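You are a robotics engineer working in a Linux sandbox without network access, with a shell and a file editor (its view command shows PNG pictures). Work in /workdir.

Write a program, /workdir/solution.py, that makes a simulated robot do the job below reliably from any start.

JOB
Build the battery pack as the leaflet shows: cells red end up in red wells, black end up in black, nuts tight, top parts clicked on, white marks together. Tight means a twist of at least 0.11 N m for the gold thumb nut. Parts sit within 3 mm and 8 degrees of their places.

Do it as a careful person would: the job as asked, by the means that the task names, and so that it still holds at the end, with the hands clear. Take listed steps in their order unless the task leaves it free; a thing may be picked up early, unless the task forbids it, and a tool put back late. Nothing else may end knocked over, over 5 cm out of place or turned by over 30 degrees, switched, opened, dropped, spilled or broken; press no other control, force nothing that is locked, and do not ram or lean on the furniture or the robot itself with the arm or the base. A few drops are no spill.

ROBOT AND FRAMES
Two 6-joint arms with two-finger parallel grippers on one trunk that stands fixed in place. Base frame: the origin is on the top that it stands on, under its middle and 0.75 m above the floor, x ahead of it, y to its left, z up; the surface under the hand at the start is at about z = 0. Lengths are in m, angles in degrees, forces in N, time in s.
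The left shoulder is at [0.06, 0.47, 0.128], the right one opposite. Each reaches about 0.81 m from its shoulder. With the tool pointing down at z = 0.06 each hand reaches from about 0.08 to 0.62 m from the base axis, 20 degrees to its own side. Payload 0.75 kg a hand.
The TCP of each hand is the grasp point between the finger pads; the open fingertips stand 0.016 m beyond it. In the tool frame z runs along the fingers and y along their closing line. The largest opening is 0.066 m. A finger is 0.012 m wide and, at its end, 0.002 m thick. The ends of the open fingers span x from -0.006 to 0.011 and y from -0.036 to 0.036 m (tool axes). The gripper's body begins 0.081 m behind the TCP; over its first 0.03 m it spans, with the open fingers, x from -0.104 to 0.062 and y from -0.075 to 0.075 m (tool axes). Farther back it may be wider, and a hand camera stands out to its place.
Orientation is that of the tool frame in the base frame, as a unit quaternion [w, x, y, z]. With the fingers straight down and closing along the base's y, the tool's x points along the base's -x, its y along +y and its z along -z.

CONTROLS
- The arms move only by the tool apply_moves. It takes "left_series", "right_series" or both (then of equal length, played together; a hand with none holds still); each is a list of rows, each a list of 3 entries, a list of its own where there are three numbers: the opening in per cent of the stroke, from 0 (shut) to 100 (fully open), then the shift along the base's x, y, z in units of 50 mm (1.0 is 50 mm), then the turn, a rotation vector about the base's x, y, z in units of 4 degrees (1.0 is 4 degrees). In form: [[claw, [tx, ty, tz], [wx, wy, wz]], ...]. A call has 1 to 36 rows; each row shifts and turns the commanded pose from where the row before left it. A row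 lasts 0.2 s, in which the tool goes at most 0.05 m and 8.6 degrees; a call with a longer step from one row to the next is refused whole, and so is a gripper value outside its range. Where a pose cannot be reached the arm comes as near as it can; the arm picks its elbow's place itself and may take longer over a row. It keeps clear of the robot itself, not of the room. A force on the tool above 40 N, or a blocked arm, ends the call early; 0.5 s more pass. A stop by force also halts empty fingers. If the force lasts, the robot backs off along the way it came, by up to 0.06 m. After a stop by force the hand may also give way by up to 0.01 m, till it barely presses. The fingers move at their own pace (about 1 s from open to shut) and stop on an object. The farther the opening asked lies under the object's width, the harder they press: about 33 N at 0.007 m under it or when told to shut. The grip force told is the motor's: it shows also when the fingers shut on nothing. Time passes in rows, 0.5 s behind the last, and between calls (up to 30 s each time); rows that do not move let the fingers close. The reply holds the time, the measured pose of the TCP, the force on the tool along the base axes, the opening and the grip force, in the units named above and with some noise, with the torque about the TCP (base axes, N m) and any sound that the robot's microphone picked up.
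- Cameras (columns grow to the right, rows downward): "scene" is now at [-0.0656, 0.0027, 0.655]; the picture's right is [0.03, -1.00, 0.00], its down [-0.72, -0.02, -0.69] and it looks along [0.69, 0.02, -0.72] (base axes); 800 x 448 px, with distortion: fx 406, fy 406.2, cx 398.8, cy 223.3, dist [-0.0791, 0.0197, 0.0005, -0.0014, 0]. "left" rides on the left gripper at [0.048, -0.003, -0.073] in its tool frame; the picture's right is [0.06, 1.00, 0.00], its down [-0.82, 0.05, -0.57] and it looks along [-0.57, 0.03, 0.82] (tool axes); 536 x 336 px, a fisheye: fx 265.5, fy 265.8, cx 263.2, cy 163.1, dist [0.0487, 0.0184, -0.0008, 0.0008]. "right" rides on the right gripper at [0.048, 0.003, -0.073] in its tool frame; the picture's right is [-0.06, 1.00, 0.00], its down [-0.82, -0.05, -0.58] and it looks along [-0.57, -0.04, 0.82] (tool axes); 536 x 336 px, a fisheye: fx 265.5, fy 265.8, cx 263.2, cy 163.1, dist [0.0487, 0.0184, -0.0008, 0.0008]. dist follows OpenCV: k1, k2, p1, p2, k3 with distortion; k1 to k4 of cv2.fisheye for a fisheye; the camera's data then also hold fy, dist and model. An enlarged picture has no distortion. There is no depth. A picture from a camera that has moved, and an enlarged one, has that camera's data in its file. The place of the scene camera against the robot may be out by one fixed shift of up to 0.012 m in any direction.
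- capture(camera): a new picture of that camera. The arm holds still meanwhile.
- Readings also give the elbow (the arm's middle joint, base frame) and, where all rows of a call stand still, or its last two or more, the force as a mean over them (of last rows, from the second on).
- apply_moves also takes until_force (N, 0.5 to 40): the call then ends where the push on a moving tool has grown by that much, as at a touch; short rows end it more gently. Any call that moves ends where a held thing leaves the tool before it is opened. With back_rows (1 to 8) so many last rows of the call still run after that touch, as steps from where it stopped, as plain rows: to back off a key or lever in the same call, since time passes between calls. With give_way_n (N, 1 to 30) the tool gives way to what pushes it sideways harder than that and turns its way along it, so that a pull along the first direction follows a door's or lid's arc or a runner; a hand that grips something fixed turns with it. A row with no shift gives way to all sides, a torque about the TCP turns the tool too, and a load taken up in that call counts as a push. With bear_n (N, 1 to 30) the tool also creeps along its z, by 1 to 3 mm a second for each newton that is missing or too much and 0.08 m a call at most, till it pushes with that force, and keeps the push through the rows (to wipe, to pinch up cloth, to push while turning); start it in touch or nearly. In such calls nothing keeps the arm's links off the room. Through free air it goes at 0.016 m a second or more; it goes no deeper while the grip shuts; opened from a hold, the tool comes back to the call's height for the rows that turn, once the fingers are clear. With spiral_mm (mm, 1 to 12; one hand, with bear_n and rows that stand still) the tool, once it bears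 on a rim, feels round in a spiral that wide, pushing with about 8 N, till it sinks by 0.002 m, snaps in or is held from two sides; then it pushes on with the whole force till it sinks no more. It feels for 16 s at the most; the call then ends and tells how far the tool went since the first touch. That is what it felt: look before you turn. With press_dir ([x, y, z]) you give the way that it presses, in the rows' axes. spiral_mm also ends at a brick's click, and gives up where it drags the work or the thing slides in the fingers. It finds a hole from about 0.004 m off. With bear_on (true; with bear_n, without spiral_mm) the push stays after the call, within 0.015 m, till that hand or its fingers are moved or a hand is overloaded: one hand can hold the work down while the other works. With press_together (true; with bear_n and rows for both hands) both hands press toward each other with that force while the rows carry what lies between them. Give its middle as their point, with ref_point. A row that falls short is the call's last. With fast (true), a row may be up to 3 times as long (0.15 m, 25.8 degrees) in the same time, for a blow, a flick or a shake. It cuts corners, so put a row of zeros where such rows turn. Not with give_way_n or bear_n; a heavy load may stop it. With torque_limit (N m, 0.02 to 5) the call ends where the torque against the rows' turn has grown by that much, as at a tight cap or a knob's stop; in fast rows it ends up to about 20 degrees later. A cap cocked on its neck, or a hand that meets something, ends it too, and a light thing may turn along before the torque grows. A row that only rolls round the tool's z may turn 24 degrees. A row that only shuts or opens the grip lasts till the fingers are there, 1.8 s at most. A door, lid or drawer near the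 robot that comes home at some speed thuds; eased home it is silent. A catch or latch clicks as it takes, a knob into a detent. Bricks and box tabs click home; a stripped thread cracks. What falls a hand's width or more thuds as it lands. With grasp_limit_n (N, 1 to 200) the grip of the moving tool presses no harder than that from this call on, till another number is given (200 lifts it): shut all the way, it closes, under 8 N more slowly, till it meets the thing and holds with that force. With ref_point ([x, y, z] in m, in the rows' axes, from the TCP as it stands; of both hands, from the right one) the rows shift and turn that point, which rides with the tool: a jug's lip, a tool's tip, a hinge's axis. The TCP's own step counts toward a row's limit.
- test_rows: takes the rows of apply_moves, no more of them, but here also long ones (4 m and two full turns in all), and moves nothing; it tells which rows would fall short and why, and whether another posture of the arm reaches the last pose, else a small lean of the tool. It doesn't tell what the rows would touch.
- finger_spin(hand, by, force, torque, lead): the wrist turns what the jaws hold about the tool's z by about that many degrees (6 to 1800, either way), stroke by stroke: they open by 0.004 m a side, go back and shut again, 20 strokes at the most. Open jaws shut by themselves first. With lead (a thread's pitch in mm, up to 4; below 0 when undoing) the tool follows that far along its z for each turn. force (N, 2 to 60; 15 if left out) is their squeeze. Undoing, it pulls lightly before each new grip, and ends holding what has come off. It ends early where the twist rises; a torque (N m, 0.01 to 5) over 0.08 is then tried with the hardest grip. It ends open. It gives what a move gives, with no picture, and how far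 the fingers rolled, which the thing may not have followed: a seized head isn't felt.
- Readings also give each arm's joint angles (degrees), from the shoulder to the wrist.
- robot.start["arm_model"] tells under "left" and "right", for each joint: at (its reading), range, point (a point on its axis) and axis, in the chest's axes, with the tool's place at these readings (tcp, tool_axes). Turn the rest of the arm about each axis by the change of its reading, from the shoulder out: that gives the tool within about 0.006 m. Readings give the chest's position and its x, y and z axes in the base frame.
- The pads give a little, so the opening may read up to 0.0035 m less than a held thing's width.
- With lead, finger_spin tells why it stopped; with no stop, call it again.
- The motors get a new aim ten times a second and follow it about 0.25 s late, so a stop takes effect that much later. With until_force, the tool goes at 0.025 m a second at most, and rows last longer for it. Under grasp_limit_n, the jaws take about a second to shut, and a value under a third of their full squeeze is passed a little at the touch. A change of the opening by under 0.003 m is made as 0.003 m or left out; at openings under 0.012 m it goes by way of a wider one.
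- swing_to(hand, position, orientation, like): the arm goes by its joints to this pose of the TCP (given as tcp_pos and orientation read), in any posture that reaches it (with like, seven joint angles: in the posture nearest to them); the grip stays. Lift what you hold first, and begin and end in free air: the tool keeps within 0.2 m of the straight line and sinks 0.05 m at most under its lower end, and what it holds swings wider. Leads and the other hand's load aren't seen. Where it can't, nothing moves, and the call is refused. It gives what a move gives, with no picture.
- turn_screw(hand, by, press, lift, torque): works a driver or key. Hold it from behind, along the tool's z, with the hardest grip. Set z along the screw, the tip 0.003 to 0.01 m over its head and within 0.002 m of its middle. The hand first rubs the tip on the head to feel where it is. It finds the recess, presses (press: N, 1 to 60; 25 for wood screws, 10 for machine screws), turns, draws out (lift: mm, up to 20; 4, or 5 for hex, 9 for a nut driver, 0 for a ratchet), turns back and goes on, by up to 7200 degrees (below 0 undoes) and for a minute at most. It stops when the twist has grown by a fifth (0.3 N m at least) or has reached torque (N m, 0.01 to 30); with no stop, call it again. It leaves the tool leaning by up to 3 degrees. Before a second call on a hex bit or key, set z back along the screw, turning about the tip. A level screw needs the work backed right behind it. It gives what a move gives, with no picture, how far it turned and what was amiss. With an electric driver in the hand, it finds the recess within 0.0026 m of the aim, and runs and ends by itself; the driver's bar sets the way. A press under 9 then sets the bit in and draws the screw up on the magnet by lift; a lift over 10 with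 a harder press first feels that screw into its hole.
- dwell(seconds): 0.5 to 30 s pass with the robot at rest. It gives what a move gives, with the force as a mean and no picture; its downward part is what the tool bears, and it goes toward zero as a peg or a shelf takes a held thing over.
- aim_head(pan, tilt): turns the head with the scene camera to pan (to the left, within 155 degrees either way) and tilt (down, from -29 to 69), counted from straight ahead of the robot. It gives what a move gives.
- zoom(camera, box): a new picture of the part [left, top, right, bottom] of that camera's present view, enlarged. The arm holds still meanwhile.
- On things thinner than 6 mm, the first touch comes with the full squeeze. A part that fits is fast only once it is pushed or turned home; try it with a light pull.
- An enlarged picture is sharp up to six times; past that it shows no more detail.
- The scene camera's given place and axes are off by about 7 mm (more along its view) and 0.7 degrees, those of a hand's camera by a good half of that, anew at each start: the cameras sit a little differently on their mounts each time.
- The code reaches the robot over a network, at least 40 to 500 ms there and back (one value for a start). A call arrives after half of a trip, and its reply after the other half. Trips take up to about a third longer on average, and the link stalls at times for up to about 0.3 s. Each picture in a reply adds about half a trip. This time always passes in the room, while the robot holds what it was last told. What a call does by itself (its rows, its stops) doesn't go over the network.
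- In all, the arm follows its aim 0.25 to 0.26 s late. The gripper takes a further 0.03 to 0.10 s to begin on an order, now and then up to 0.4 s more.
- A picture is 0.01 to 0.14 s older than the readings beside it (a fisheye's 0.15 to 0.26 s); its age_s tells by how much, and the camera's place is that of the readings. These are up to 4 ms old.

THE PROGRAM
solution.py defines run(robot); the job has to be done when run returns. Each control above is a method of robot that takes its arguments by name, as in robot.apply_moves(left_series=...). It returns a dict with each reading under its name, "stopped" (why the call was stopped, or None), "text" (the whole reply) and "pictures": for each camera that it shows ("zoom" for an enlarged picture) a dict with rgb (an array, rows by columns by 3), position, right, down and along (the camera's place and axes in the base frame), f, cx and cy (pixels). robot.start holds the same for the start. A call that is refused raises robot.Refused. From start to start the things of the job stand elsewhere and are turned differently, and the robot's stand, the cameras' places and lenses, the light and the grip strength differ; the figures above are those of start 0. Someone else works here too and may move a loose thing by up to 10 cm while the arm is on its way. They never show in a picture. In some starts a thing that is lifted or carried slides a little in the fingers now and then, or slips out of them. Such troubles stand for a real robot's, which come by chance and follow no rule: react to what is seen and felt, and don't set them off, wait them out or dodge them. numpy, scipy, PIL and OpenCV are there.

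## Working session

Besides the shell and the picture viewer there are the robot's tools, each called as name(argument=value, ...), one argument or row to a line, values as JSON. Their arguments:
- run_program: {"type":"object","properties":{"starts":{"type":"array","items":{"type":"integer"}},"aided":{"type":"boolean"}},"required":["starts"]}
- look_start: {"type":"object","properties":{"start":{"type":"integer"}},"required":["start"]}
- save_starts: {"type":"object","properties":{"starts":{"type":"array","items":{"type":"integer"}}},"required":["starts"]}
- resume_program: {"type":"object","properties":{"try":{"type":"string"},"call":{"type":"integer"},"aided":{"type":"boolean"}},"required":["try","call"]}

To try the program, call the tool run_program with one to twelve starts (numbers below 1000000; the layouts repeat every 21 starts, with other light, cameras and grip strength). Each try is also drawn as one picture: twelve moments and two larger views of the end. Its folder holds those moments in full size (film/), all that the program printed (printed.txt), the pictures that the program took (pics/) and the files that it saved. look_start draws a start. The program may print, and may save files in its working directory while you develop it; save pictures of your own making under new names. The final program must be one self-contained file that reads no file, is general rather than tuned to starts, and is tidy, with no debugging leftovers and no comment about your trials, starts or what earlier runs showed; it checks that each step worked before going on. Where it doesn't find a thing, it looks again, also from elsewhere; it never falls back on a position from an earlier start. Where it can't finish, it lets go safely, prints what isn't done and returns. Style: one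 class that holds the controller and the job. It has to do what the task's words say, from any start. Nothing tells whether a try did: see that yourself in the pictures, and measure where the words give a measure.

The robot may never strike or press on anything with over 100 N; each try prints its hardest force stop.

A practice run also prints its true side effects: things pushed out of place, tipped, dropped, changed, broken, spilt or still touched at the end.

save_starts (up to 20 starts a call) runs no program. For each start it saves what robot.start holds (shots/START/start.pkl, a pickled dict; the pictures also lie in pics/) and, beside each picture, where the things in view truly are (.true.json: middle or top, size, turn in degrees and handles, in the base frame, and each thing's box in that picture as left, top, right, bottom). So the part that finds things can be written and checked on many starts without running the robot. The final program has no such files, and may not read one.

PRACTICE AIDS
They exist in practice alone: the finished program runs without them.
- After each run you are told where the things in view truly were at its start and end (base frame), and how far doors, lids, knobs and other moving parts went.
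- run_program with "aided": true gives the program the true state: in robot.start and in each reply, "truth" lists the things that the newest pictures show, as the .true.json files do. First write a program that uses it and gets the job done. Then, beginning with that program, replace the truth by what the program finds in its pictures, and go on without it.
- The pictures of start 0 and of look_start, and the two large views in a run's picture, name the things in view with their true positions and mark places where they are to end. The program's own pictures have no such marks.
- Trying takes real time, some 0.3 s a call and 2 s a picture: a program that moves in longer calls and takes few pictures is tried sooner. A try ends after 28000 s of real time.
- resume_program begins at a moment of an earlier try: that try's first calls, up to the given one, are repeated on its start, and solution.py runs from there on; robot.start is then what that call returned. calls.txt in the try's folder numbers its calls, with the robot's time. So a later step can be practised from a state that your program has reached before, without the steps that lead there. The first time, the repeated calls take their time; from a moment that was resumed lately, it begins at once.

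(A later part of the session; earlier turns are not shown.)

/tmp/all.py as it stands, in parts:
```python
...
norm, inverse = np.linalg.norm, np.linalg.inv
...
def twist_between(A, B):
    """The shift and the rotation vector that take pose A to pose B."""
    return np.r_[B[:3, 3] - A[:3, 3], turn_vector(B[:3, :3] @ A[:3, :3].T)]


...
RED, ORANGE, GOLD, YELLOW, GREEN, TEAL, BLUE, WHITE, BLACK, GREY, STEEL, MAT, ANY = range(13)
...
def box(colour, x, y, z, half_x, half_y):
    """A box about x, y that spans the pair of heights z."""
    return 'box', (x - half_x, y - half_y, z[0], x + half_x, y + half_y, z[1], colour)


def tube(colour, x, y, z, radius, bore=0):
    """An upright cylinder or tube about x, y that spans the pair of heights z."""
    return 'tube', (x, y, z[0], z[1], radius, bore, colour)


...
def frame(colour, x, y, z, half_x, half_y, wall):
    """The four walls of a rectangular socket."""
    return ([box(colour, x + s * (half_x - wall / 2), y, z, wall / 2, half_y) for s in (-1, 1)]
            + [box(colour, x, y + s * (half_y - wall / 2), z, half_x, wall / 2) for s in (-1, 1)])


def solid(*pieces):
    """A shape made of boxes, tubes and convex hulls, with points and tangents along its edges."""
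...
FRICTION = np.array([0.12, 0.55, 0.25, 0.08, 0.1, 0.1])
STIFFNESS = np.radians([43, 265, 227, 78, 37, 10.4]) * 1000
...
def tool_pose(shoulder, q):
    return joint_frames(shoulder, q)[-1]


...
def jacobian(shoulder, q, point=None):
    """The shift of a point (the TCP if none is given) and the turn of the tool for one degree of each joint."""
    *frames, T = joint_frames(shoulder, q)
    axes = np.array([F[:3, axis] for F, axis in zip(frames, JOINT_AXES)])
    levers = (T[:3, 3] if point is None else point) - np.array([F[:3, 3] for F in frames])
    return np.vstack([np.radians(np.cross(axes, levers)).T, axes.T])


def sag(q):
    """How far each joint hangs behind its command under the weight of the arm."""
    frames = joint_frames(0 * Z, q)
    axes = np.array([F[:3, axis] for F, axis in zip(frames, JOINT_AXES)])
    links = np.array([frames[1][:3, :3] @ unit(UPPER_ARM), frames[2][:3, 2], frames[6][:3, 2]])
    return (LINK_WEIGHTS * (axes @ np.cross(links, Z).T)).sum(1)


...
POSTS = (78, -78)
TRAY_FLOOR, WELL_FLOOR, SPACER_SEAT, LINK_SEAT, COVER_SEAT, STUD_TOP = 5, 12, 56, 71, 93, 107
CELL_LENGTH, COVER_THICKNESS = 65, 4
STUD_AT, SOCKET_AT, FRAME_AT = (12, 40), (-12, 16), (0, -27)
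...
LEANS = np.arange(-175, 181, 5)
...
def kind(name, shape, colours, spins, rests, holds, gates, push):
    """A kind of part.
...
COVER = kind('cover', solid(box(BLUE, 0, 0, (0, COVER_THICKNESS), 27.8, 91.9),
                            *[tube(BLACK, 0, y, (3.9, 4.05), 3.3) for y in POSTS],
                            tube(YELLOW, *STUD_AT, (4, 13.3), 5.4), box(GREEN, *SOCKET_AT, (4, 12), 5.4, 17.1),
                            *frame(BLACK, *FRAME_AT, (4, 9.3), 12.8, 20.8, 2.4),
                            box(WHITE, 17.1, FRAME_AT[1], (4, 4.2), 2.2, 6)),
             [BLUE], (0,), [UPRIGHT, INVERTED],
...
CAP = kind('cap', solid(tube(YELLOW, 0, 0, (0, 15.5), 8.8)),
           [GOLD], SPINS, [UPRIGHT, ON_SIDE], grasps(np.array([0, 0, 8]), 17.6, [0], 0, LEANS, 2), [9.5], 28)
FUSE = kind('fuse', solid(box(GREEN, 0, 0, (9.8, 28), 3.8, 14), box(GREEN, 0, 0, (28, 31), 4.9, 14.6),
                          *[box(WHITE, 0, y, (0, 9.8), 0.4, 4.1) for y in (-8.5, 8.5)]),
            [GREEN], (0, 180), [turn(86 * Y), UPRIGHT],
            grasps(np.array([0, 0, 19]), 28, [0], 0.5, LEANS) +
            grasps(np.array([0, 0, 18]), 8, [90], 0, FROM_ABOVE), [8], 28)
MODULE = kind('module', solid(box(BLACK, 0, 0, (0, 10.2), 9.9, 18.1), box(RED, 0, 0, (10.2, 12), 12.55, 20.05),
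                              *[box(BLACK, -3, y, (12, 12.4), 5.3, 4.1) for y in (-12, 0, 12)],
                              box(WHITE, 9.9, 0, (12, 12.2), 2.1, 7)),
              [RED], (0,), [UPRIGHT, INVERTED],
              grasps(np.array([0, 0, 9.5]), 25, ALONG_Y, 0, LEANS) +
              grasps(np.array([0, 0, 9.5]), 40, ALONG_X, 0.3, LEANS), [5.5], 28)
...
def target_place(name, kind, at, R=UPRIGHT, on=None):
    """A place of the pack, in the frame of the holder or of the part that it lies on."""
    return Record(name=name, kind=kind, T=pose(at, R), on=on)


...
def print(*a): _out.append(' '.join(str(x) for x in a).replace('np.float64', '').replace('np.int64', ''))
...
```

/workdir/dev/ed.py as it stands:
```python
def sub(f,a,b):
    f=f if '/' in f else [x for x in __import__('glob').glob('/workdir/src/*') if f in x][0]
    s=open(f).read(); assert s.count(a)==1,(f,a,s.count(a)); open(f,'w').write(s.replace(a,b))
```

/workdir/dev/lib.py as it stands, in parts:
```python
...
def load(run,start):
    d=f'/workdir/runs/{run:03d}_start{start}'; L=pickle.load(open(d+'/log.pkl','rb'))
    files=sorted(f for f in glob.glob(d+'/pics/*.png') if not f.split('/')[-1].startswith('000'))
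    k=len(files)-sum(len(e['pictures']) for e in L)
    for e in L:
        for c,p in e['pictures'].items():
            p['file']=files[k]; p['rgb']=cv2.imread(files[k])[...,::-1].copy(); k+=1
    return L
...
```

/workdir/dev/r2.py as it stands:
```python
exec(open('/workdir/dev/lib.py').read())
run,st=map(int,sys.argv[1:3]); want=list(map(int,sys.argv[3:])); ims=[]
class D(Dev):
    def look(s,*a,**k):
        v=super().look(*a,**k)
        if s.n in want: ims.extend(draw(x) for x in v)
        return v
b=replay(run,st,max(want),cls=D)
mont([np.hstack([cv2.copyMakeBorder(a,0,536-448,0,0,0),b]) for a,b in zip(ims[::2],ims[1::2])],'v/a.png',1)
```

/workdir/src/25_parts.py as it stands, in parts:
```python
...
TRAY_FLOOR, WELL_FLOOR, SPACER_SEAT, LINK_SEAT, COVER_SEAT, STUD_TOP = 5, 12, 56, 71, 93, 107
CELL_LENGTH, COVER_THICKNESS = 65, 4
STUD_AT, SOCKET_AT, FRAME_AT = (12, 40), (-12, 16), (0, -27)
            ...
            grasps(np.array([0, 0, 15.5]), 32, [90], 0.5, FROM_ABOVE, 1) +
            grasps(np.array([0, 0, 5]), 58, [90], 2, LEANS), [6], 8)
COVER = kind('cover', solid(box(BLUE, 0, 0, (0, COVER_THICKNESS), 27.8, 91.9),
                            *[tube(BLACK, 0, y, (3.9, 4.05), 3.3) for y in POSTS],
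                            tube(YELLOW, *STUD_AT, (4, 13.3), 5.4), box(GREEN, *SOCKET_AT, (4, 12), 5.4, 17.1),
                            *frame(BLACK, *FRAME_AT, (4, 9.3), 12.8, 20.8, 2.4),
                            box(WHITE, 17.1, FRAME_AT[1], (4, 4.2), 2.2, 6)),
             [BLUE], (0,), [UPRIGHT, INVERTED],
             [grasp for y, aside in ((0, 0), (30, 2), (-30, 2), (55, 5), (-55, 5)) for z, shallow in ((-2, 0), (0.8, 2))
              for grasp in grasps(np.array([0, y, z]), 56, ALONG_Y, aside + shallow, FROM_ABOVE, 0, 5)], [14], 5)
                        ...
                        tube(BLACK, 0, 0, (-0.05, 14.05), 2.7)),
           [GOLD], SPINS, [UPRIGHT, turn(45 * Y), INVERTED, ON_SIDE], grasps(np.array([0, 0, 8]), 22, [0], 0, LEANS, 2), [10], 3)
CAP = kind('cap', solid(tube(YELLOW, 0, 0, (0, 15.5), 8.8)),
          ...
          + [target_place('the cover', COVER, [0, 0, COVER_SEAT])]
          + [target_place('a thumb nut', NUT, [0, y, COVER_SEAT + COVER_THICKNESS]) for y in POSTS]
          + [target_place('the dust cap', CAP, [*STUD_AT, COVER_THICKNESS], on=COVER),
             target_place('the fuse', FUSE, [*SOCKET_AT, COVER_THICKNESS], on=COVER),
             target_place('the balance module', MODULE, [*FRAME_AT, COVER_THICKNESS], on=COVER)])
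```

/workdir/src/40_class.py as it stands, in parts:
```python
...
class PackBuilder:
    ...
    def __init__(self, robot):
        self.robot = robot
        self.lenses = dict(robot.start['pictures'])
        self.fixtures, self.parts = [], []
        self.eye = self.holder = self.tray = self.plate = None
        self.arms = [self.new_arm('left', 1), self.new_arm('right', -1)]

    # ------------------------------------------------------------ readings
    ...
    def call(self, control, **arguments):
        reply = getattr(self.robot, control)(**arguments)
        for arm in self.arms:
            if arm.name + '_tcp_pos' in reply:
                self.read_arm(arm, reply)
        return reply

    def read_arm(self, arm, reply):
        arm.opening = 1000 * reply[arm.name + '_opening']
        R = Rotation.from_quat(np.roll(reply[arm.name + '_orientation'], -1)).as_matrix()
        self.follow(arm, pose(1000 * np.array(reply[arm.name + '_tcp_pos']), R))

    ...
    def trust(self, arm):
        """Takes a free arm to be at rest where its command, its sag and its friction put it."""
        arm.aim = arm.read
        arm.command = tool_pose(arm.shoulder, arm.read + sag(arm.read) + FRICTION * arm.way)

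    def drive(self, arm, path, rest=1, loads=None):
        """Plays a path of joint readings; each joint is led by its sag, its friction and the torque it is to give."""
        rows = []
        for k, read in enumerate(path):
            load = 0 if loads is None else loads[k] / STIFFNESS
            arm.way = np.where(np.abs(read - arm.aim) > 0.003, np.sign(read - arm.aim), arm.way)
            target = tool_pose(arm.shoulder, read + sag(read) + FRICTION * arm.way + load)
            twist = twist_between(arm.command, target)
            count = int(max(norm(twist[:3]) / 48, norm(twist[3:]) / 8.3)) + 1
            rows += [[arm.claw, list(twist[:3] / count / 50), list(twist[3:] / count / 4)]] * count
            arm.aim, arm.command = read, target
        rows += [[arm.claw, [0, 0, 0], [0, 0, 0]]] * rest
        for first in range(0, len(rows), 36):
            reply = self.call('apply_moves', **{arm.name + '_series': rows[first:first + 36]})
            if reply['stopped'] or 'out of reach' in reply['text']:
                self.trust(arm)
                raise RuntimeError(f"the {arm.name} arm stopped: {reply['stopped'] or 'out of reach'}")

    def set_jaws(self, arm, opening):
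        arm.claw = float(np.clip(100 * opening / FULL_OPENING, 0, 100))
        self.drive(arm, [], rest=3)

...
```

```bash
cd /workdir && time python3 dev/r2.py 14 9 587 603 617
```

```text
Traceback (most recent call last):
  File "/workdir/dev/r2.py", line 9, in <module>
    mont([np.hstack([cv2.copyMakeBorder(a,0,536-448,0,0,0),b]) for a,b in zip(ims[::2],ims[1::2])],'v/a.png',1)
    ~~~~^^^^^^^^^^^^^^^^^^^^^^^^^^^^^^^^^^^^^^^^^^^^^^^^^^^^^^^^^^^^^^^^^^^^^^^^^^^^^^^^^^^^^^^^^^^^^^^^^^^^^^^
  File "/workdir/mont.py", line 7, in mont
    h=max(i.shape[0] for i in ims);w=max(i.shape[1] for i in ims)
ValueError: max() iterable argument is empty

real	0m10.089s
user	0m9.898s
sys	0m0.301s
```

View /workdir/v/a.png

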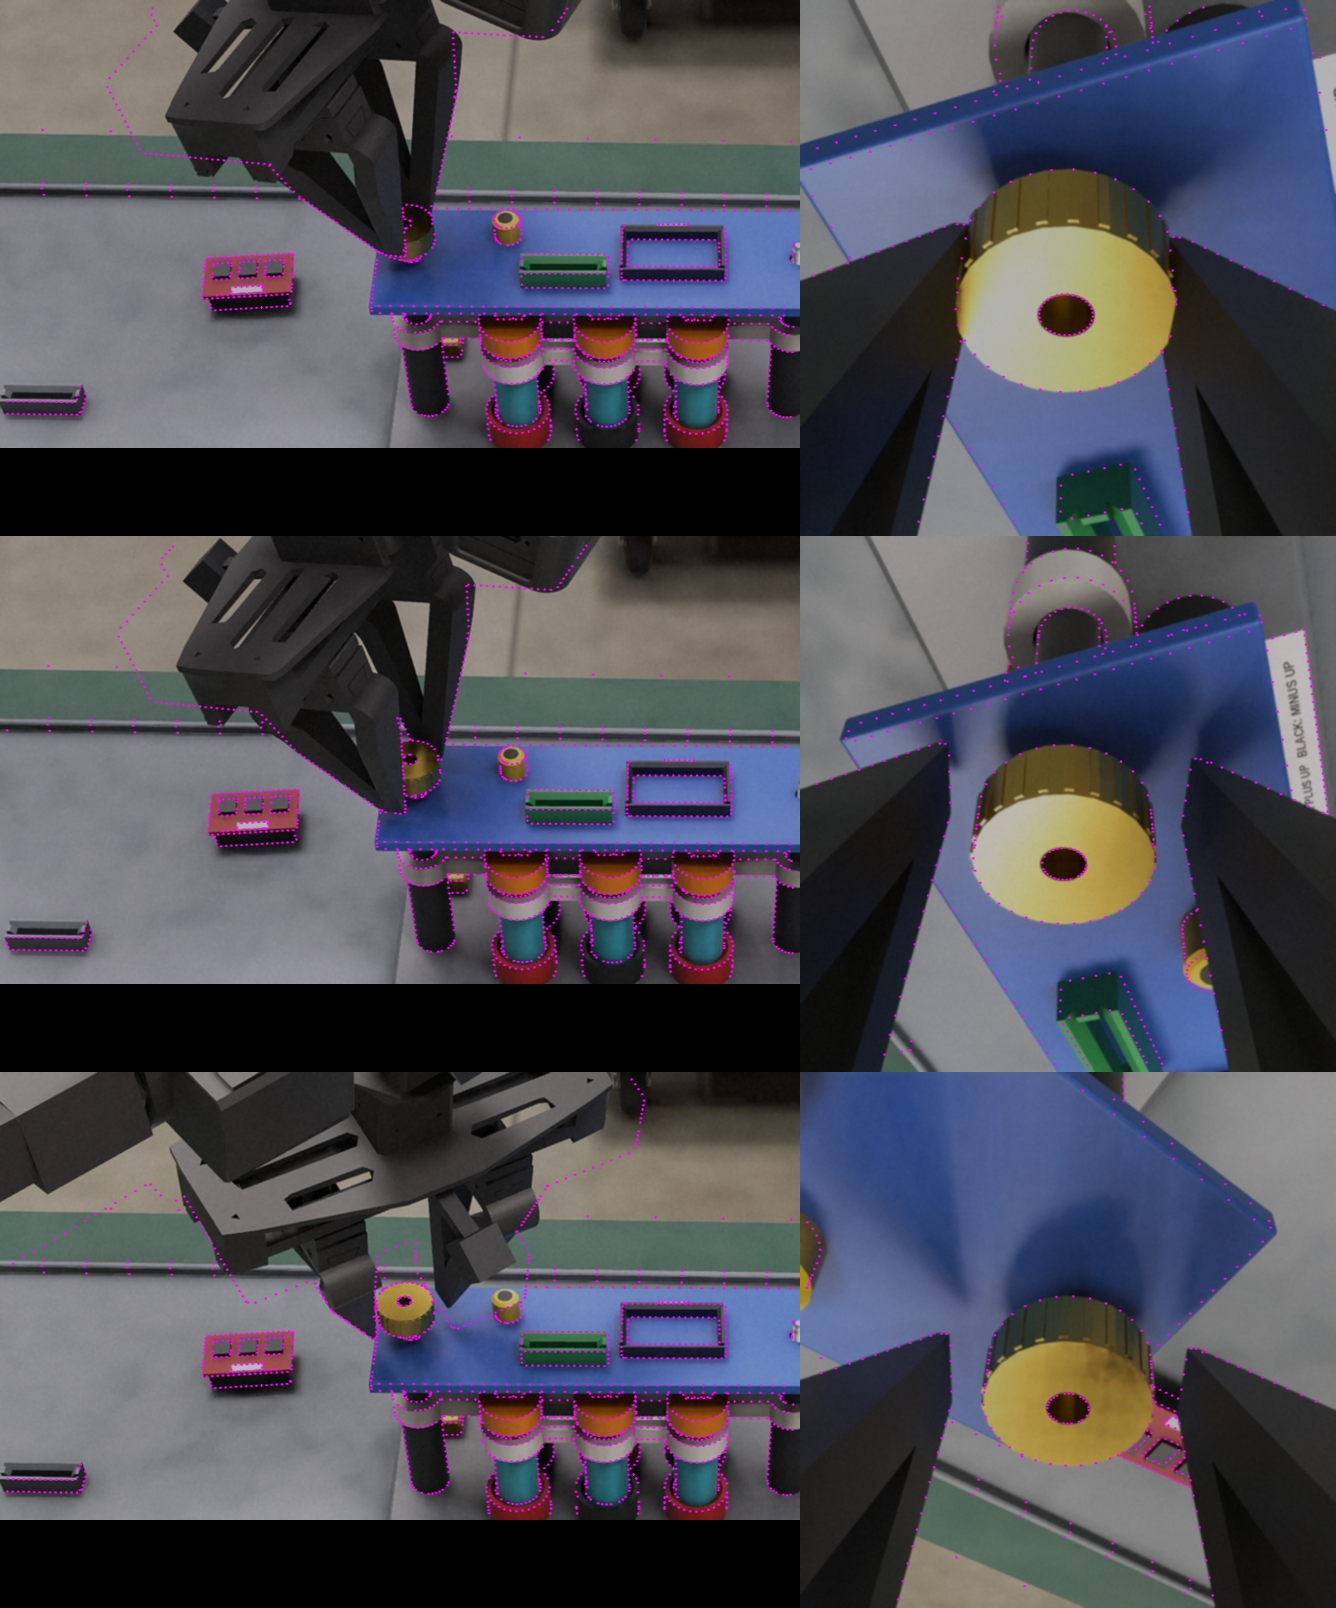

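```bash
cd /workdir && python3 - <<'P'
import pickle,glob,json
L=pickle.load(open('runs/021_start9/log.pkl','rb'))
for e in L[:3]:
    print(e['control'],[k for k in e]); print(e['text'][:900]); print()
P
cat runs/021_start9/dev.txt | cut -c1-250 | head -30
python3 - <<'P'
import json,glob
for s in range(20):
    f=glob.glob(f'/workdir/shots/{s}/pics/*.true.json')
    t=[x for g in f for x in json.load(open(g))['things'] if 'holder' in x['name']]
    print(s,[(x['centre'],x['yaw']) for x in t][:1])
P
```

```text
apply_moves ['stopped', 'text', 't', 'left_tcp_pos', 'left_orientation', 'left_wrist_force', 'left_mean force', 'left_moment', 'left_opening', 'left_gripper_force', 'left_joint angles', 'left_elbow', 'right_tcp_pos', 'right_orientation', 'right_wrist_force', 'right_mean force', 'right_moment', 'right_opening', 'right_gripper_force', 'right_joint angles', 'right_elbow', "left joints allow a turn about the tool's z of", 'chest position', 'chest axes', 'head pan, tilt', 'truth', 'pictures', 'control', 'args', 'pre', 'who', 'post']
t: 1030.9
left_tcp_pos: [0.4881, 0.1059, 0.1301]
left_orientation: [0.137, -0.234, 0.961, 0.048]
left_wrist_force: [-13.6, 15.8, -4.6]
left_mean force: [-14.88, 16.13, -4.78]
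left_moment: [-0.3, -0.12, -0.1]
left_opening: 0.0359
left_gripper_force: 0.0
left_joint angles: [46.1, 43.2, 0.0, 43.9, -16.3, 89.7, 73.1]
left_elbow: [0.2318, 0.291, 0.306]
right_tcp_pos: [0.3448, -0.6211, 0.2692]
right_orientation: [-0.018, 0.267, 0.963, -0.026]
right_wrist_force: [-0.4, 0.1, -0.5]
right_mean force: [0.37, -0.01, -0.04]
right_moment: [0.01, -0.03, 0.04]
right_opening: 0.066
right_gripper_force: 0.1
right_joint angles: [-25.9, -5.7, 0.0, 88.8, -3.3, 98.4, 4.6]
right_elbow: [0.087, -0.4829, 0.432]
left joints allow a turn about the tool's z of: [240.0, -100.0]
chest position: [-0.0001, -0.0001, 0.1282]
chest axes: [[1.0, 0.0, 0.0], [0.0, 1.0, 0.0], [0.0, 0.0, 1.0]]
head pan, tilt: [0.0, 52.0]

apply_moves ['stopped', 'text', 't', 'left_tcp_pos', 'left_orientation', 'left_wrist_force', 'left_mean force', 'left_moment', 'left_opening', 'left_gripper_force', 'left_joint angles', 'left_elbow', 'right_tcp_pos', 'right_orientation', 'right_wrist_force', 'right_mean force', 'right_moment', 'right_opening', 'right_gripper_force', 'right_joint angles', 'right_elbow', "left joints allow a turn about the tool's z of", 'chest position', 'chest axes', 'head pan, tilt', 'truth', 'pictures', 'control', 'args', 'pre', 'who', 'post']
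t: 1032.4
left_tcp_pos: [0.4885, 0.1063, 0.1301]
left_orientation: [0.138, -0.235, 0.961, 0.048]
left_wrist_force: [-6.0, 5.4, 1.5]
left_mean force: [-6.87, 7.6, -0.13]
left_moment: [-0.03, 0.05, -0.01]
left_opening: 0.0204
left_gripper_force: 33.1
left_joint angles: [46.1, 43.2, 0.0, 43.9, -16.4, 89.6, 73.1]
left_elbow: [0.2331, 0.291, 0.3061]
right_tcp_pos: [0.3448, -0.6211, 0.2692]
right_orientation: [-0.018, 0.267, 0.963, -0.026]
right_wrist_force: [0.6, 0.9, -0.3]
right_mean force: [0.12, 0.33, 0.33]
right_moment: [-0.01, -0.02, 0.04]
right_opening: 0.066
right_gripper_force: 0.0
right_joint angles: [-25.9, -5.7, 0.0, 88.8, -3.3, 98.4, 4.6]
right_elbow: [0.087, -0.4829, 0.432]
left joints allow a turn about the tool's z of: [240.0, -100.0]
chest position: [-0.0001, -0.0001, 0.1282]
chest axes: [[1.0, 0.0, 0.0], [0.0, 1.0, 0.0], [0.0, 0.0, 1.0]]
head pan, tilt: [0.0, 52.0]

apply_moves ['stopped', 'text', 't', 'left_tcp_pos', 'left_orientation', 'left_wrist_force', 'left_moment', 'left_opening', 'left_gripper_force', 'left_joint angles', 'left_elbow', 'right_tcp_pos', 'right_orientation', 'right_wrist_force', 'right_moment', 'right_opening', 'right_gripper_force', 'right_joint angles', 'right_elbow', "left joints allow a turn about the tool's z of", 'chest position', 'chest axes', 'head pan, tilt', 'stopped in row 17 (left hand)', 'truth', 'pictures', 'control', 'args', 'pre', 'who', 'post']
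t: 1038.4
left_tcp_pos: [0.4873, 0.1077, 0.1245]
left_orientation: [0.073, 0.729, 0.678, -0.062]
left_wrist_force: [14.7, -11.1, 8.4]
left_moment: [0.25, 0.25, -0.12]
left_opening: 0.0204
left_gripper_force: 33.0
left_joint angles: [37.3, 39.1, 0.0, 51.5, 8.4, 82.4, -57.5]
left_elbow: [0.2471, 0.3268, 0.3231]
right_tcp_pos: [0.3448, -0.6211, 0.2692]
right_orientation: [-0.018, 0.267, 0.963, -0.026]
right_wrist_force: [0.3, 0.2, -0.3]
right_moment: [-0.01, -0.01, 0.01]
right_opening: 0.066
right_gripper_force: 0.0
right_joint angles: [-25.9, -5.7, 0.0, 88.8, -3.3, 98.4, 4.6]
right_elbow: [0.087, -0.4829, 0.432]
left joints allow a turn about the tool's z of: [110.0, -230.0]
chest position: [-0.0001, -0.0001, 0.1282]
chest axes: [[1.0, 0.0, 0.0001], [0.0, 1.0, 0.0], [-0.0001, 0.0, 1.0]]
head pan, tilt: [0.0, 52.0]
stopped in row 17 (left hand): the torque grew by the amount asked; the comm

777 STOPPED stopped in row 17 (left hand): the torque grew by the amount asked; the commanded pose is now the measured one
t: 1038.4
left_tcp_pos: [0.4873, 0.1077, 0.1245]
left_orientation: [0.073, 0.729, 0.678, -0.062]
left_wrist_force: [14.7, -11.1, 8.4]
left_moment: [0.25, 0.25, -0.12]
left_opening: 0.0204
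left_gripper_force: 33.0
left_joint angles: [37.3, 39.1, 0.0, 51.5, 8.4, 82.4, -57.5]
left_elbow: [0.2471, 0.326
777 at -121.1 lag [0. 0. 0. 0. 0. 0.] M [ 0.25  0.25 -0.12] Mtool 0.053 F [14.7, -11.1, 8.4] 20.4
[('gold thum', [0.487, 0.107, 0.111], -137.0), ('cell hold', [0.487, 0.029, 0.058], 90.0)]
779 at -120.9 lag [ 0.1  -0.1  -0.    0.    0.02  0.16] M [ 0.18  0.2  -0.17] Mtool 0.114 F [13.7, -9.8, 7.0] 20.4
780 STOPPED stopped in row 3 (left hand): the torque grew by the amount asked; the commanded pose is now the measured one
t: 1040.6
left_tcp_pos: [0.4873, 0.1078, 0.1244]
left_orientation: [0.066, 0.76, 0.643, -0.066]
left_wrist_force: [14.9, -10.0, 8.7]
left_moment: [0.1, 0.39, -0.21]
left_opening: 0.0204
left_gripper_force: 33.3
left_joint angles: [37.1, 40.3, 0.0, 49.2, 9.1, 84.7, -62.9]
left_elbow: [0.2511, 0.326, 
780 at -126.5 lag [0. 0. 0. 0. 0. 0.] M [ 0.1   0.39 -0.21] Mtool 0.107 F [14.9, -10.0, 8.7] 20.4
[('gold thum', [0.487, 0.107, 0.111], -142.0), ('cell hold', [0.487, 0.029, 0.058], 90.0)]
782 STOPPED stopped in row 3 (left hand): the torque grew by the amount asked; the commanded pose is now the measured one
t: 1041.8
left_tcp_pos: [0.487, 0.1084, 0.1243]
left_orientation: [0.06, 0.775, 0.625, -0.072]
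left_wrist_force: [14.3, -9.6, 8.1]
0 []
1 []
2 []
3 []
4 []
5 []
6 []
7 []
8 []
9 []
10 []
11 []
12 []
13 []
14 []
15 []
16 []
17 []
18 []
19 []
```

```bash
cd /workdir && grep -h " at " runs/020_start9/dev.txt | cut -c1-170 | head -40; grep -h "gold" runs/020_start9/dev.txt | cut -c1-60 | awk '{print $NF,$(NF-1),$6}' | tr '\n' ';' | head -c 1500; echo; sed -n '/^def build/,$p' runs/020_start9/solution.py; grep -h " at " runs/019_start9/dev.txt | cut -c1-170 | head -40
```

```text
thum ('gold 91.0),;thum ('gold 91.0),;thum ('gold 91.0),;thum ('gold 91.0),;thum ('gold 91.0),;thum ('gold 91.0),;
def build(s):
    target = PLACES[11]; arm = s.arms[0]; part = [p for p in s.parts if p.kind is NUT and p.T[2, 3] > 80][0]
    def truth():
        t = s.log[-1].get('truth') or []
        return [(x['name'][:9], x['centre'], x['yaw']) for x in t if 'nut' in x['name'] and x['centre'][2] > .05 or 'holder' in x['name'] or 'cover' in x['name']]
    def swing(T, centre, a, b, force, step=7.5, **kw):
        n = int(abs(b - a) / step) + 1
        path = [reading_for(arm, about(centre, x * Z) @ T) for x in np.linspace(a, b, n + 1)[1:]]
        loads = [np.degrees(jacobian(arm.base, q + arm.errors[:6], centre)[:3]).T @ (-force * Z) for q in path]
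        s.drive(arm, path, 4, np.array(loads))
        e = s.log[-1]; M = np.array(e['left_moment'])
        print(s.n, 'swing', round(b), 'lag', r2(twist_between(true_pose(arm, arm.aim), arm.T)), 'q6', round(arm.read[5] - arm.aim[5], 2), 'M', M, 'Mtool', round(M @ arm.T[:3, 2], 3), 'F', e['left_wrist_force'], round(arm.opening, 1))
    centre = part.T[:3, 3] + 7 * Z
    s.call('apply_moves', left_series=[[arm.claw, [0, 0, 0], [0, 0, 0]]], grasp_limit_n=200)
    s.close_on(arm, part, Record(T=inverse(part.T) @ arm.T, width=22)); s.trust(arm)
    T = arm.T
    swing(T, centre, 0, -40, 3); swing(T, centre, -40, -80, 6)
    for k, x in enumerate(range(-80, -160, -4)):
        swing(T, centre, x, x - 4, 8)
        if k % 3 == 2:
            s.call('zoom', camera='scene', box=[300, 150, 500, 260]); print('    ', truth())
    print(s.log[-2]['text'])
Dev.build = build
```

```bash
cd /workdir && cut -c1-200 runs/020_start9/dev.txt | head -34;  grep -h "swing" runs/019_start9/dev.txt | cut -c1-170 | head -24
```

```text
777 swing -40 lag [ 0.09  0.44 -0.17  0.31 -0.1   0.07] q6 -0.14 M [0.4  0.13 0.03] Mtool 0.061 F [11.0, -11.9, 7.3] 20.4
778 swing -80 lag [ 0.43  0.33 -0.49  0.22  0.07 -0.13] q6 0.13 M [-0.15 -0.37  0.01] Mtool 0.039 F [-8.2, 6.8, 4.7] 20.4
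779 swing -84 lag [ 0.47  0.23 -0.57  0.22 -0.05  0.12] q6 -0.18 M [-0.18 -0.42  0.04] Mtool 0.02 F [-9.0, 5.6, 6.1] 20.4
780 swing -88 lag [ 0.47  0.29 -0.68  0.07 -0.3   0.01] q6 -0.02 M [-0.16 -0.41  0.02] Mtool 0.047 F [-7.4, 6.9, 5.5] 20.4
781 swing -92 lag [ 0.75  0.51 -0.42  0.13 -0.14 -0.07] q6 0.09 M [-0.19 -0.39  0.03] Mtool 0.036 F [-8.1, 6.7, 6.1] 20.4
     [('pack cove', [0.488, 0.03, 0.106], 91.0), ('gold thum', [0.487, 0.107, 0.111], -108.0), ('cell hold', [0.487, 0.029, 0.058], 90.0)]
783 swing -96 lag [ 0.81  0.53 -0.5   0.29 -0.05 -0.1 ] q6 0.07 M [-0.21 -0.16  0.03] Mtool -0.012 F [-7.1, 5.5, 8.6] 20.4
784 swing -100 lag [ 0.69  0.5  -0.47  0.1  -0.4   0.22] q6 -0.22 M [-0.17 -0.23  0.08] Mtool -0.038 F [-7.4, 5.8, 7.6] 20.4
785 swing -104 lag [ 0.75  0.51 -0.55  0.21 -0.18  0.12] q6 -0.14 M [-0.18 -0.36  0.04] Mtool 0.034 F [-9.4, 7.7, 5.0] 20.4
     [('pack cove', [0.488, 0.03, 0.106], 91.0), ('gold thum', [0.487, 0.107, 0.111], -120.0), ('cell hold', [0.487, 0.029, 0.058], 90.0)]
787 swing -108 lag [ 0.79  0.25 -0.97  0.28 -0.35  0.26] q6 -0.34 M [-0.28 -0.29  0.08] Mtool -0.023 F [-10.6, 9.0, 5.3] 20.4
788 swing -112 lag [ 0.85  0.27 -1.03  0.14 -0.1   0.1 ] q6 -0.08 M [ 0.19 -0.01  0.05] Mtool -0.041 F [0.6, -1.0, 10.0] 20.4
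789 swing -116 lag [ 0.88  0.21 -1.06  0.16 -0.06  0.63] q6 -0.64 M [-0.18 -0.31  0.13] Mtool -0.053 F [-10.2, 8.2, 6.5] 20.4
     [('pack cove', [0.487, 0.03, 0.106], 91.0), ('gold thum', [0.487, 0.107, 0.111], -131.0), ('cell hold', [0.487, 0.029, 0.058], 90.0)]
791 swing -120 lag [ 0.89  0.15 -1.13  0.27 -0.18  0.6 ] q6 -0.66 M [-0.16 -0.22  0.17] Mtool -0.112 F [-11.5, 8.1, 6.0] 20.4
792 swing -124 lag [ 0.95  0.2  -1.11 -0.05 -0.08  0.47] q6 -0.35 M [-0.09 -0.28  0.17] Mtool -0.094 F [-8.3, 5.9, 7.3] 20.4
793 swing -128 lag [ 0.94  0.05 -1.09  0.05  0.03  0.88] q6 -0.82 M [-0.22 -0.3   0.22] Mtool -0.132 F [-11.6, 8.4, 6.1] 20.4
     [('pack cove', [0.487, 0.03, 0.106], 91.0), ('gold thum', [0.487, 0.107, 0.111], -142.0), ('cell hold', [0.487, 0.029, 0.058], 90.0)]
795 swing -132 lag [ 0.94  0.1  -1.09  0.12 -0.03  1.3 ] q6 -1.24 M [-0.12 -0.25  0.23] Mtool -0.158 F [-11.9, 6.9, 5.1] 20.4
796 swing -136 lag [ 0.94  0.07 -1.18  0.09 -0.05  1.37] q6 -1.27 M [-0.09 -0.26  0.27] Mtool -0.195 F [-12.2, 7.9, 4.9] 20.4
797 swing -140 lag [ 1.03 -0.06 -1.29  0.19  0.16  1.38] q6 -1.36 M [-0.05 -0.26  0.32] Mtool -0.248 F [-11.3, 7.8, 6.5] 20.4
     [('pack cove', [0.487, 0.03, 0.106], 91.0), ('gold thum', [0.487, 0.107, 0.111], -152.0), ('cell hold', [0.487, 0.029, 0.058], 90.0)]
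799 swing -144 lag [ 1.02 -0.07 -1.5   0.05  0.09  1.49] q6 -1.35 M [-0.26 -0.18  0.34] Mtool -0.263 F [-16.1, 10.6, 4.7] 20.5
800 swing -148 lag [ 1.12 -0.07 -1.51 -0.07  0.08  1.91] q6 -1.65 M [-0.06 -0.18  0.35] Mtool -0.293 F [-15.2, 10.7, 4.5] 20.5
801 swing -152 lag [ 1.1   0.04 -1.87 -0.02  0.16  2.09] q6 -1.81 M [-0.12 -0.25  0.37] Mtool -0.291 F [-14.6, 10.8, 4.2] 20.5
     [('pack cove', [0.487, 0.03, 0.106], 91.0), ('gold thum', [0.487, 0.107, 0.111], -161.0), ('cell hold', [0.487, 0.029, 0.058], 90.0)]
803 swing -156 lag [ 1.17 -0.01 -2.18  0.2   0.28  1.65] q6 -1.55 M [-0.32 -0.15  0.3 ] Mtool -0.214 F [-14.9, 11.5, 3.8] 20.7
804 swing -160 lag [ 1.25  0.04 -2.47  0.12  0.04  1.61] q6 -1.34 M [-0.2  -0.21  0.31] Mtool -0.23 F [-13.7, 10.7, 4.0] 20.8
t: 1068.0
left_tcp_pos: [0.4878, 0.1074, 0.1231]
left_orientation: [0.031, 0.889, 0.447, -0.09]
left_wrist_force: [-14.9, 11.5, 3.8]
left_mean force: [-15.24, 11.5, 4.17]
left_moment: [-0.32, -0.15, 0.3]
657 swing -90 lag [-0.3   0.14 -0.37 -0.06 -1.08  0.  ] q6 0.35 M [-0.14 -0.25  0.08] Mtool -0.012 F [-17.5, 12.7, 3.4] grip 32.9 20.4
665 swing -90 lag [-0.56 -0.37 -1.2   0.1  -0.15  0.3 ] q6 -0.26 M [-0.03 -0.27  0.15] Mtool -0.087 F [-20.2, 14.5, 0.8] grip 7.4 21.0
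673 swing -90 lag [-1.09  0.22 -1.79  0.16 -0.62  0.45] q6 -0.19 M [-0.14 -0.36  0.09] Mtool 0.001 F [-17.2, 12.1, -0.5] grip 8.3 21.0
681 swing -90 lag [ 0.    0.07 -3.43  0.19 -0.05  0.25] q6 -0.12 M [-0.09 -0.32  0.12] Mtool -0.041 F [-19.2, 14.6, 0.1] grip 5.5 21.1
690 swing -90 lag [-2.86 -0.34 -3.12  0.45 -0.19 -0.31] q6 0.25 M [-0.05 -0.35  0.09] Mtool -0.013 F [-20.3, 14.6, -1.0] grip 6.1 21.0
699 swing -90 lag [-1.08  0.09 -0.42 -0.63 -1.29 -0.  ] q6 0.68 M [-0.05 -0.27  0.09] Mtool -0.024 F [-15.1, 10.8, -0.4] grip 8.7 21.0
708 swing -90 lag [-0.35 -0.12 -0.49 -0.1  -0.73  0.15] q6 0.11 M [-0.15 -0.26  0.1 ] Mtool -0.027 F [-11.7, 8.4, 0.7] grip 8.2 20.9
716 swing -90 lag [-0.14 -0.06 -0.46 -0.13 -0.86  0.28] q6 0.05 M [-0.36 -0.2   0.06] Mtool 0.022 F [-15.9, 11.3, 0.5] grip 8.3 21.0
725 swing -90 lag [-0.67 -0.24 -0.84  0.03 -0.25  0.25] q6 -0.16 M [-0.11 -0.22  0.06] Mtool -0.0 F [-19.1, 14.3, -0.9] grip 8.1 21.0
732 swing -90 lag [-0.64 -0.59 -0.7   0.   -0.25 -0.01] q6 0.04 M [-0.12 -0.28  0.08] Mtool -0.006 F [-19.1, 14.3, 0.3] grip 8.4 21.0
740 swing -90 lag [-0.97 -0.17 -1.14 -0.29 -0.94 -0.07] q6 0.5 M [-0.12 -0.24  0.08] Mtool -0.015 F [-17.2, 12.0, 0.0] grip 7.3 21.0
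749 swing -90 lag [-0.11  0.46 -0.56 -0.23 -0.86  0.54] q6 -0.06 M [-0.1  -0.28  0.11] Mtool -0.037 F [-17.9, 14.1, -0.2] grip 8.9 21.0
758 swing -90 lag [-1.13  0.41 -2.36  0.28  0.03 -0.1 ] q6 0.12 M [-0.12 -0.32  0.09] Mtool -0.008 F [-20.6, 13.6, -2.4] grip 8.4 21.0
767 swing -90 lag [-0.72  0.39 -2.24  0.38 -0.19 -0.21] q6 0.22 M [0.3  0.16 0.01] Mtool -0.077 F [1.5, -1.4, 3.1] grip 8.8 20.9
776 swing -90 lag [-0.46 -1.32 -1.68 -0.19 -0.11 -0.37] q6 0.4 M [-0.05  0.06  0.03] Mtool -0.035 F [-2.8, 2.7, 1.4] grip 6.8 21.2
785 swing -90 lag [ 2.21  5.33 -3.98  0.33 -0.77  0.96] q6 0.03 M [-0.02 -0.35  0.11] Mtool -0.035 F [-18.4, 14.9, -0.7] grip 5.7 21.0
    swing(T, centre, ccw, cw, 1.5)
  File "solution.py", line 1721, in swing
```

```bash
cd /workdir && cp -r src /tmp/src_bak1 && python3 - <<'P'
exec(open('dev/ed.py').read())
# ---- geometry of the kit
sub('25_parts','CELL_LENGTH, COVER_THICKNESS = 65, 4','CELL_LENGTH, COVER_FACE = 65, 6')
sub('25_parts','''COVER = kind('cover', solid(box(BLUE, 0, 0, (0, COVER_THICKNESS), 27.8, 91.9),
                            *[tube(BLACK, 0, y, (3.9, 4.05), 3.3) for y in POSTS],
                            tube(YELLOW, *STUD_AT, (4, 13.3), 5.4), box(GREEN, *SOCKET_AT, (4, 12), 5.4, 17.1),
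                            *frame(BLACK, *FRAME_AT, (4, 9.3), 12.8, 20.8, 2.4),
                            box(WHITE, 17.1, FRAME_AT[1], (4, 4.2), 2.2, 6)),''','''COVER = kind('cover', solid(box(BLUE, 0, 0, (1.8, COVER_FACE), 27.8, 91.9),
                            *[tube(BLACK, 0, y, (5.9, 6.05), 3.3) for y in POSTS],
                            tube(YELLOW, *STUD_AT, (6, 15.3), 5.4), box(GREEN, *SOCKET_AT, (6, 14), 5.4, 17.1),
                            *frame(BLACK, *FRAME_AT, (6, 11.3), 12.8, 20.8, 2.4),
                            box(WHITE, 17.1, FRAME_AT[1], (6, 6.2), 2.2, 6)),''')
sub('25_parts','for z, shallow in ((-2, 0), (0.8, 2))','for z, shallow in ((0, 0), (2.8, 2))')
sub('25_parts','LEANS, 2), [10], 3)','LEANS, 2), [8.5], 3)')
sub('25_parts','58, [90], 2, LEANS), [6], 8)','58, [90], 2, LEANS), [7], 8)')
sub('25_parts','''[0, y, COVER_SEAT + COVER_THICKNESS]) for y in POSTS]
          + [target_place('the dust cap', CAP, [*STUD_AT, COVER_THICKNESS], on=COVER),
             target_place('the fuse', FUSE, [*SOCKET_AT, COVER_THICKNESS], on=COVER),
             target_place('the balance module', MODULE, [*FRAME_AT, COVER_THICKNESS], on=COVER)])''','''[0, y, COVER_SEAT + COVER_FACE]) for y in POSTS]
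          + [target_place('the balance module', MODULE, [*FRAME_AT, COVER_FACE], on=COVER),
             target_place('the fuse', FUSE, [*SOCKET_AT, COVER_FACE], on=COVER),
             target_place('the dust cap', CAP, [*STUD_AT, COVER_FACE], on=COVER)])''')
# ---- motion
sub('40_class','''        self.eye = self.holder = self.tray = self.plate = None
''','''        self.eye = self.holder = self.tray = self.plate = None
        self.clicks = 0
''')
sub('40_class','''        reply = getattr(self.robot, control)(**arguments)
''','''        reply = getattr(self.robot, control)(**arguments)
        self.clicks += 'click' in reply['text']
''')
sub('40_class','''        arm.opening = 1000 * reply[arm.name + '_opening']
''','''        arm.opening, arm.moment = 1000 * reply[arm.name + '_opening'], np.array(reply[arm.name + '_moment'])
''')
s=open('src/40_class.py').read()
a=s.index('    def drive(self'); b=s.index('    def set_jaws')
s=s[:a]+'''    def play(self, arm, path, rest=1, push=None, **limits):
        """Plays a path of joint readings and returns why it was cut short, if it was.

        Each joint is led by its sag and its friction, and by what it takes to bear down with the forces of a push.
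        """
        rows = []
        for k, read in enumerate(path):
            arm.way = np.where(np.abs(read - arm.aim) > 0.003, np.sign(read - arm.aim), arm.way)
            lead = sag(read) + FRICTION * arm.way
            if push:
                lever = np.degrees(jacobian(arm.base, read + arm.errors[:6], push.point)[2])
                lead = lead - push.forces[k] * lever / STIFFNESS
            target = tool_pose(arm.shoulder, read + lead)
            twist = twist_between(arm.command, target)
            count = int(max(norm(twist[:3]) / 48, norm(twist[3:]) / 8.3)) + 1
            rows += [[arm.claw, list(twist[:3] / count / 50), list(twist[3:] / count / 4)]] * count
            arm.aim, arm.command = read, target
        rows += [[arm.claw, [0, 0, 0], [0, 0, 0]]] * rest
        for first in range(0, len(rows), 36):
            reply = self.call('apply_moves', **{arm.name + '_series': rows[first:first + 36]}, **limits)
            if reply['stopped']:
                arm.aim, arm.command = arm.read, tool_pose(arm.shoulder, arm.read)
                return reply['stopped']
            if 'out of reach' in reply['text']:
                self.trust(arm)
                return 'a pose was out of reach'
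        return None

    def drive(self, arm, path, rest=1, push=None):
        """Plays a path that has to run to its end."""
        if stopped := self.play(arm, path, rest, push):
            self.play(arm, [arm.aim], 2)
            self.trust(arm)
            raise RuntimeError(f'the {arm.name} arm was stopped ({stopped})')

'''+s[b:]
open('src/40_class.py','w').write(s)
P
```

```text
(no output)
```

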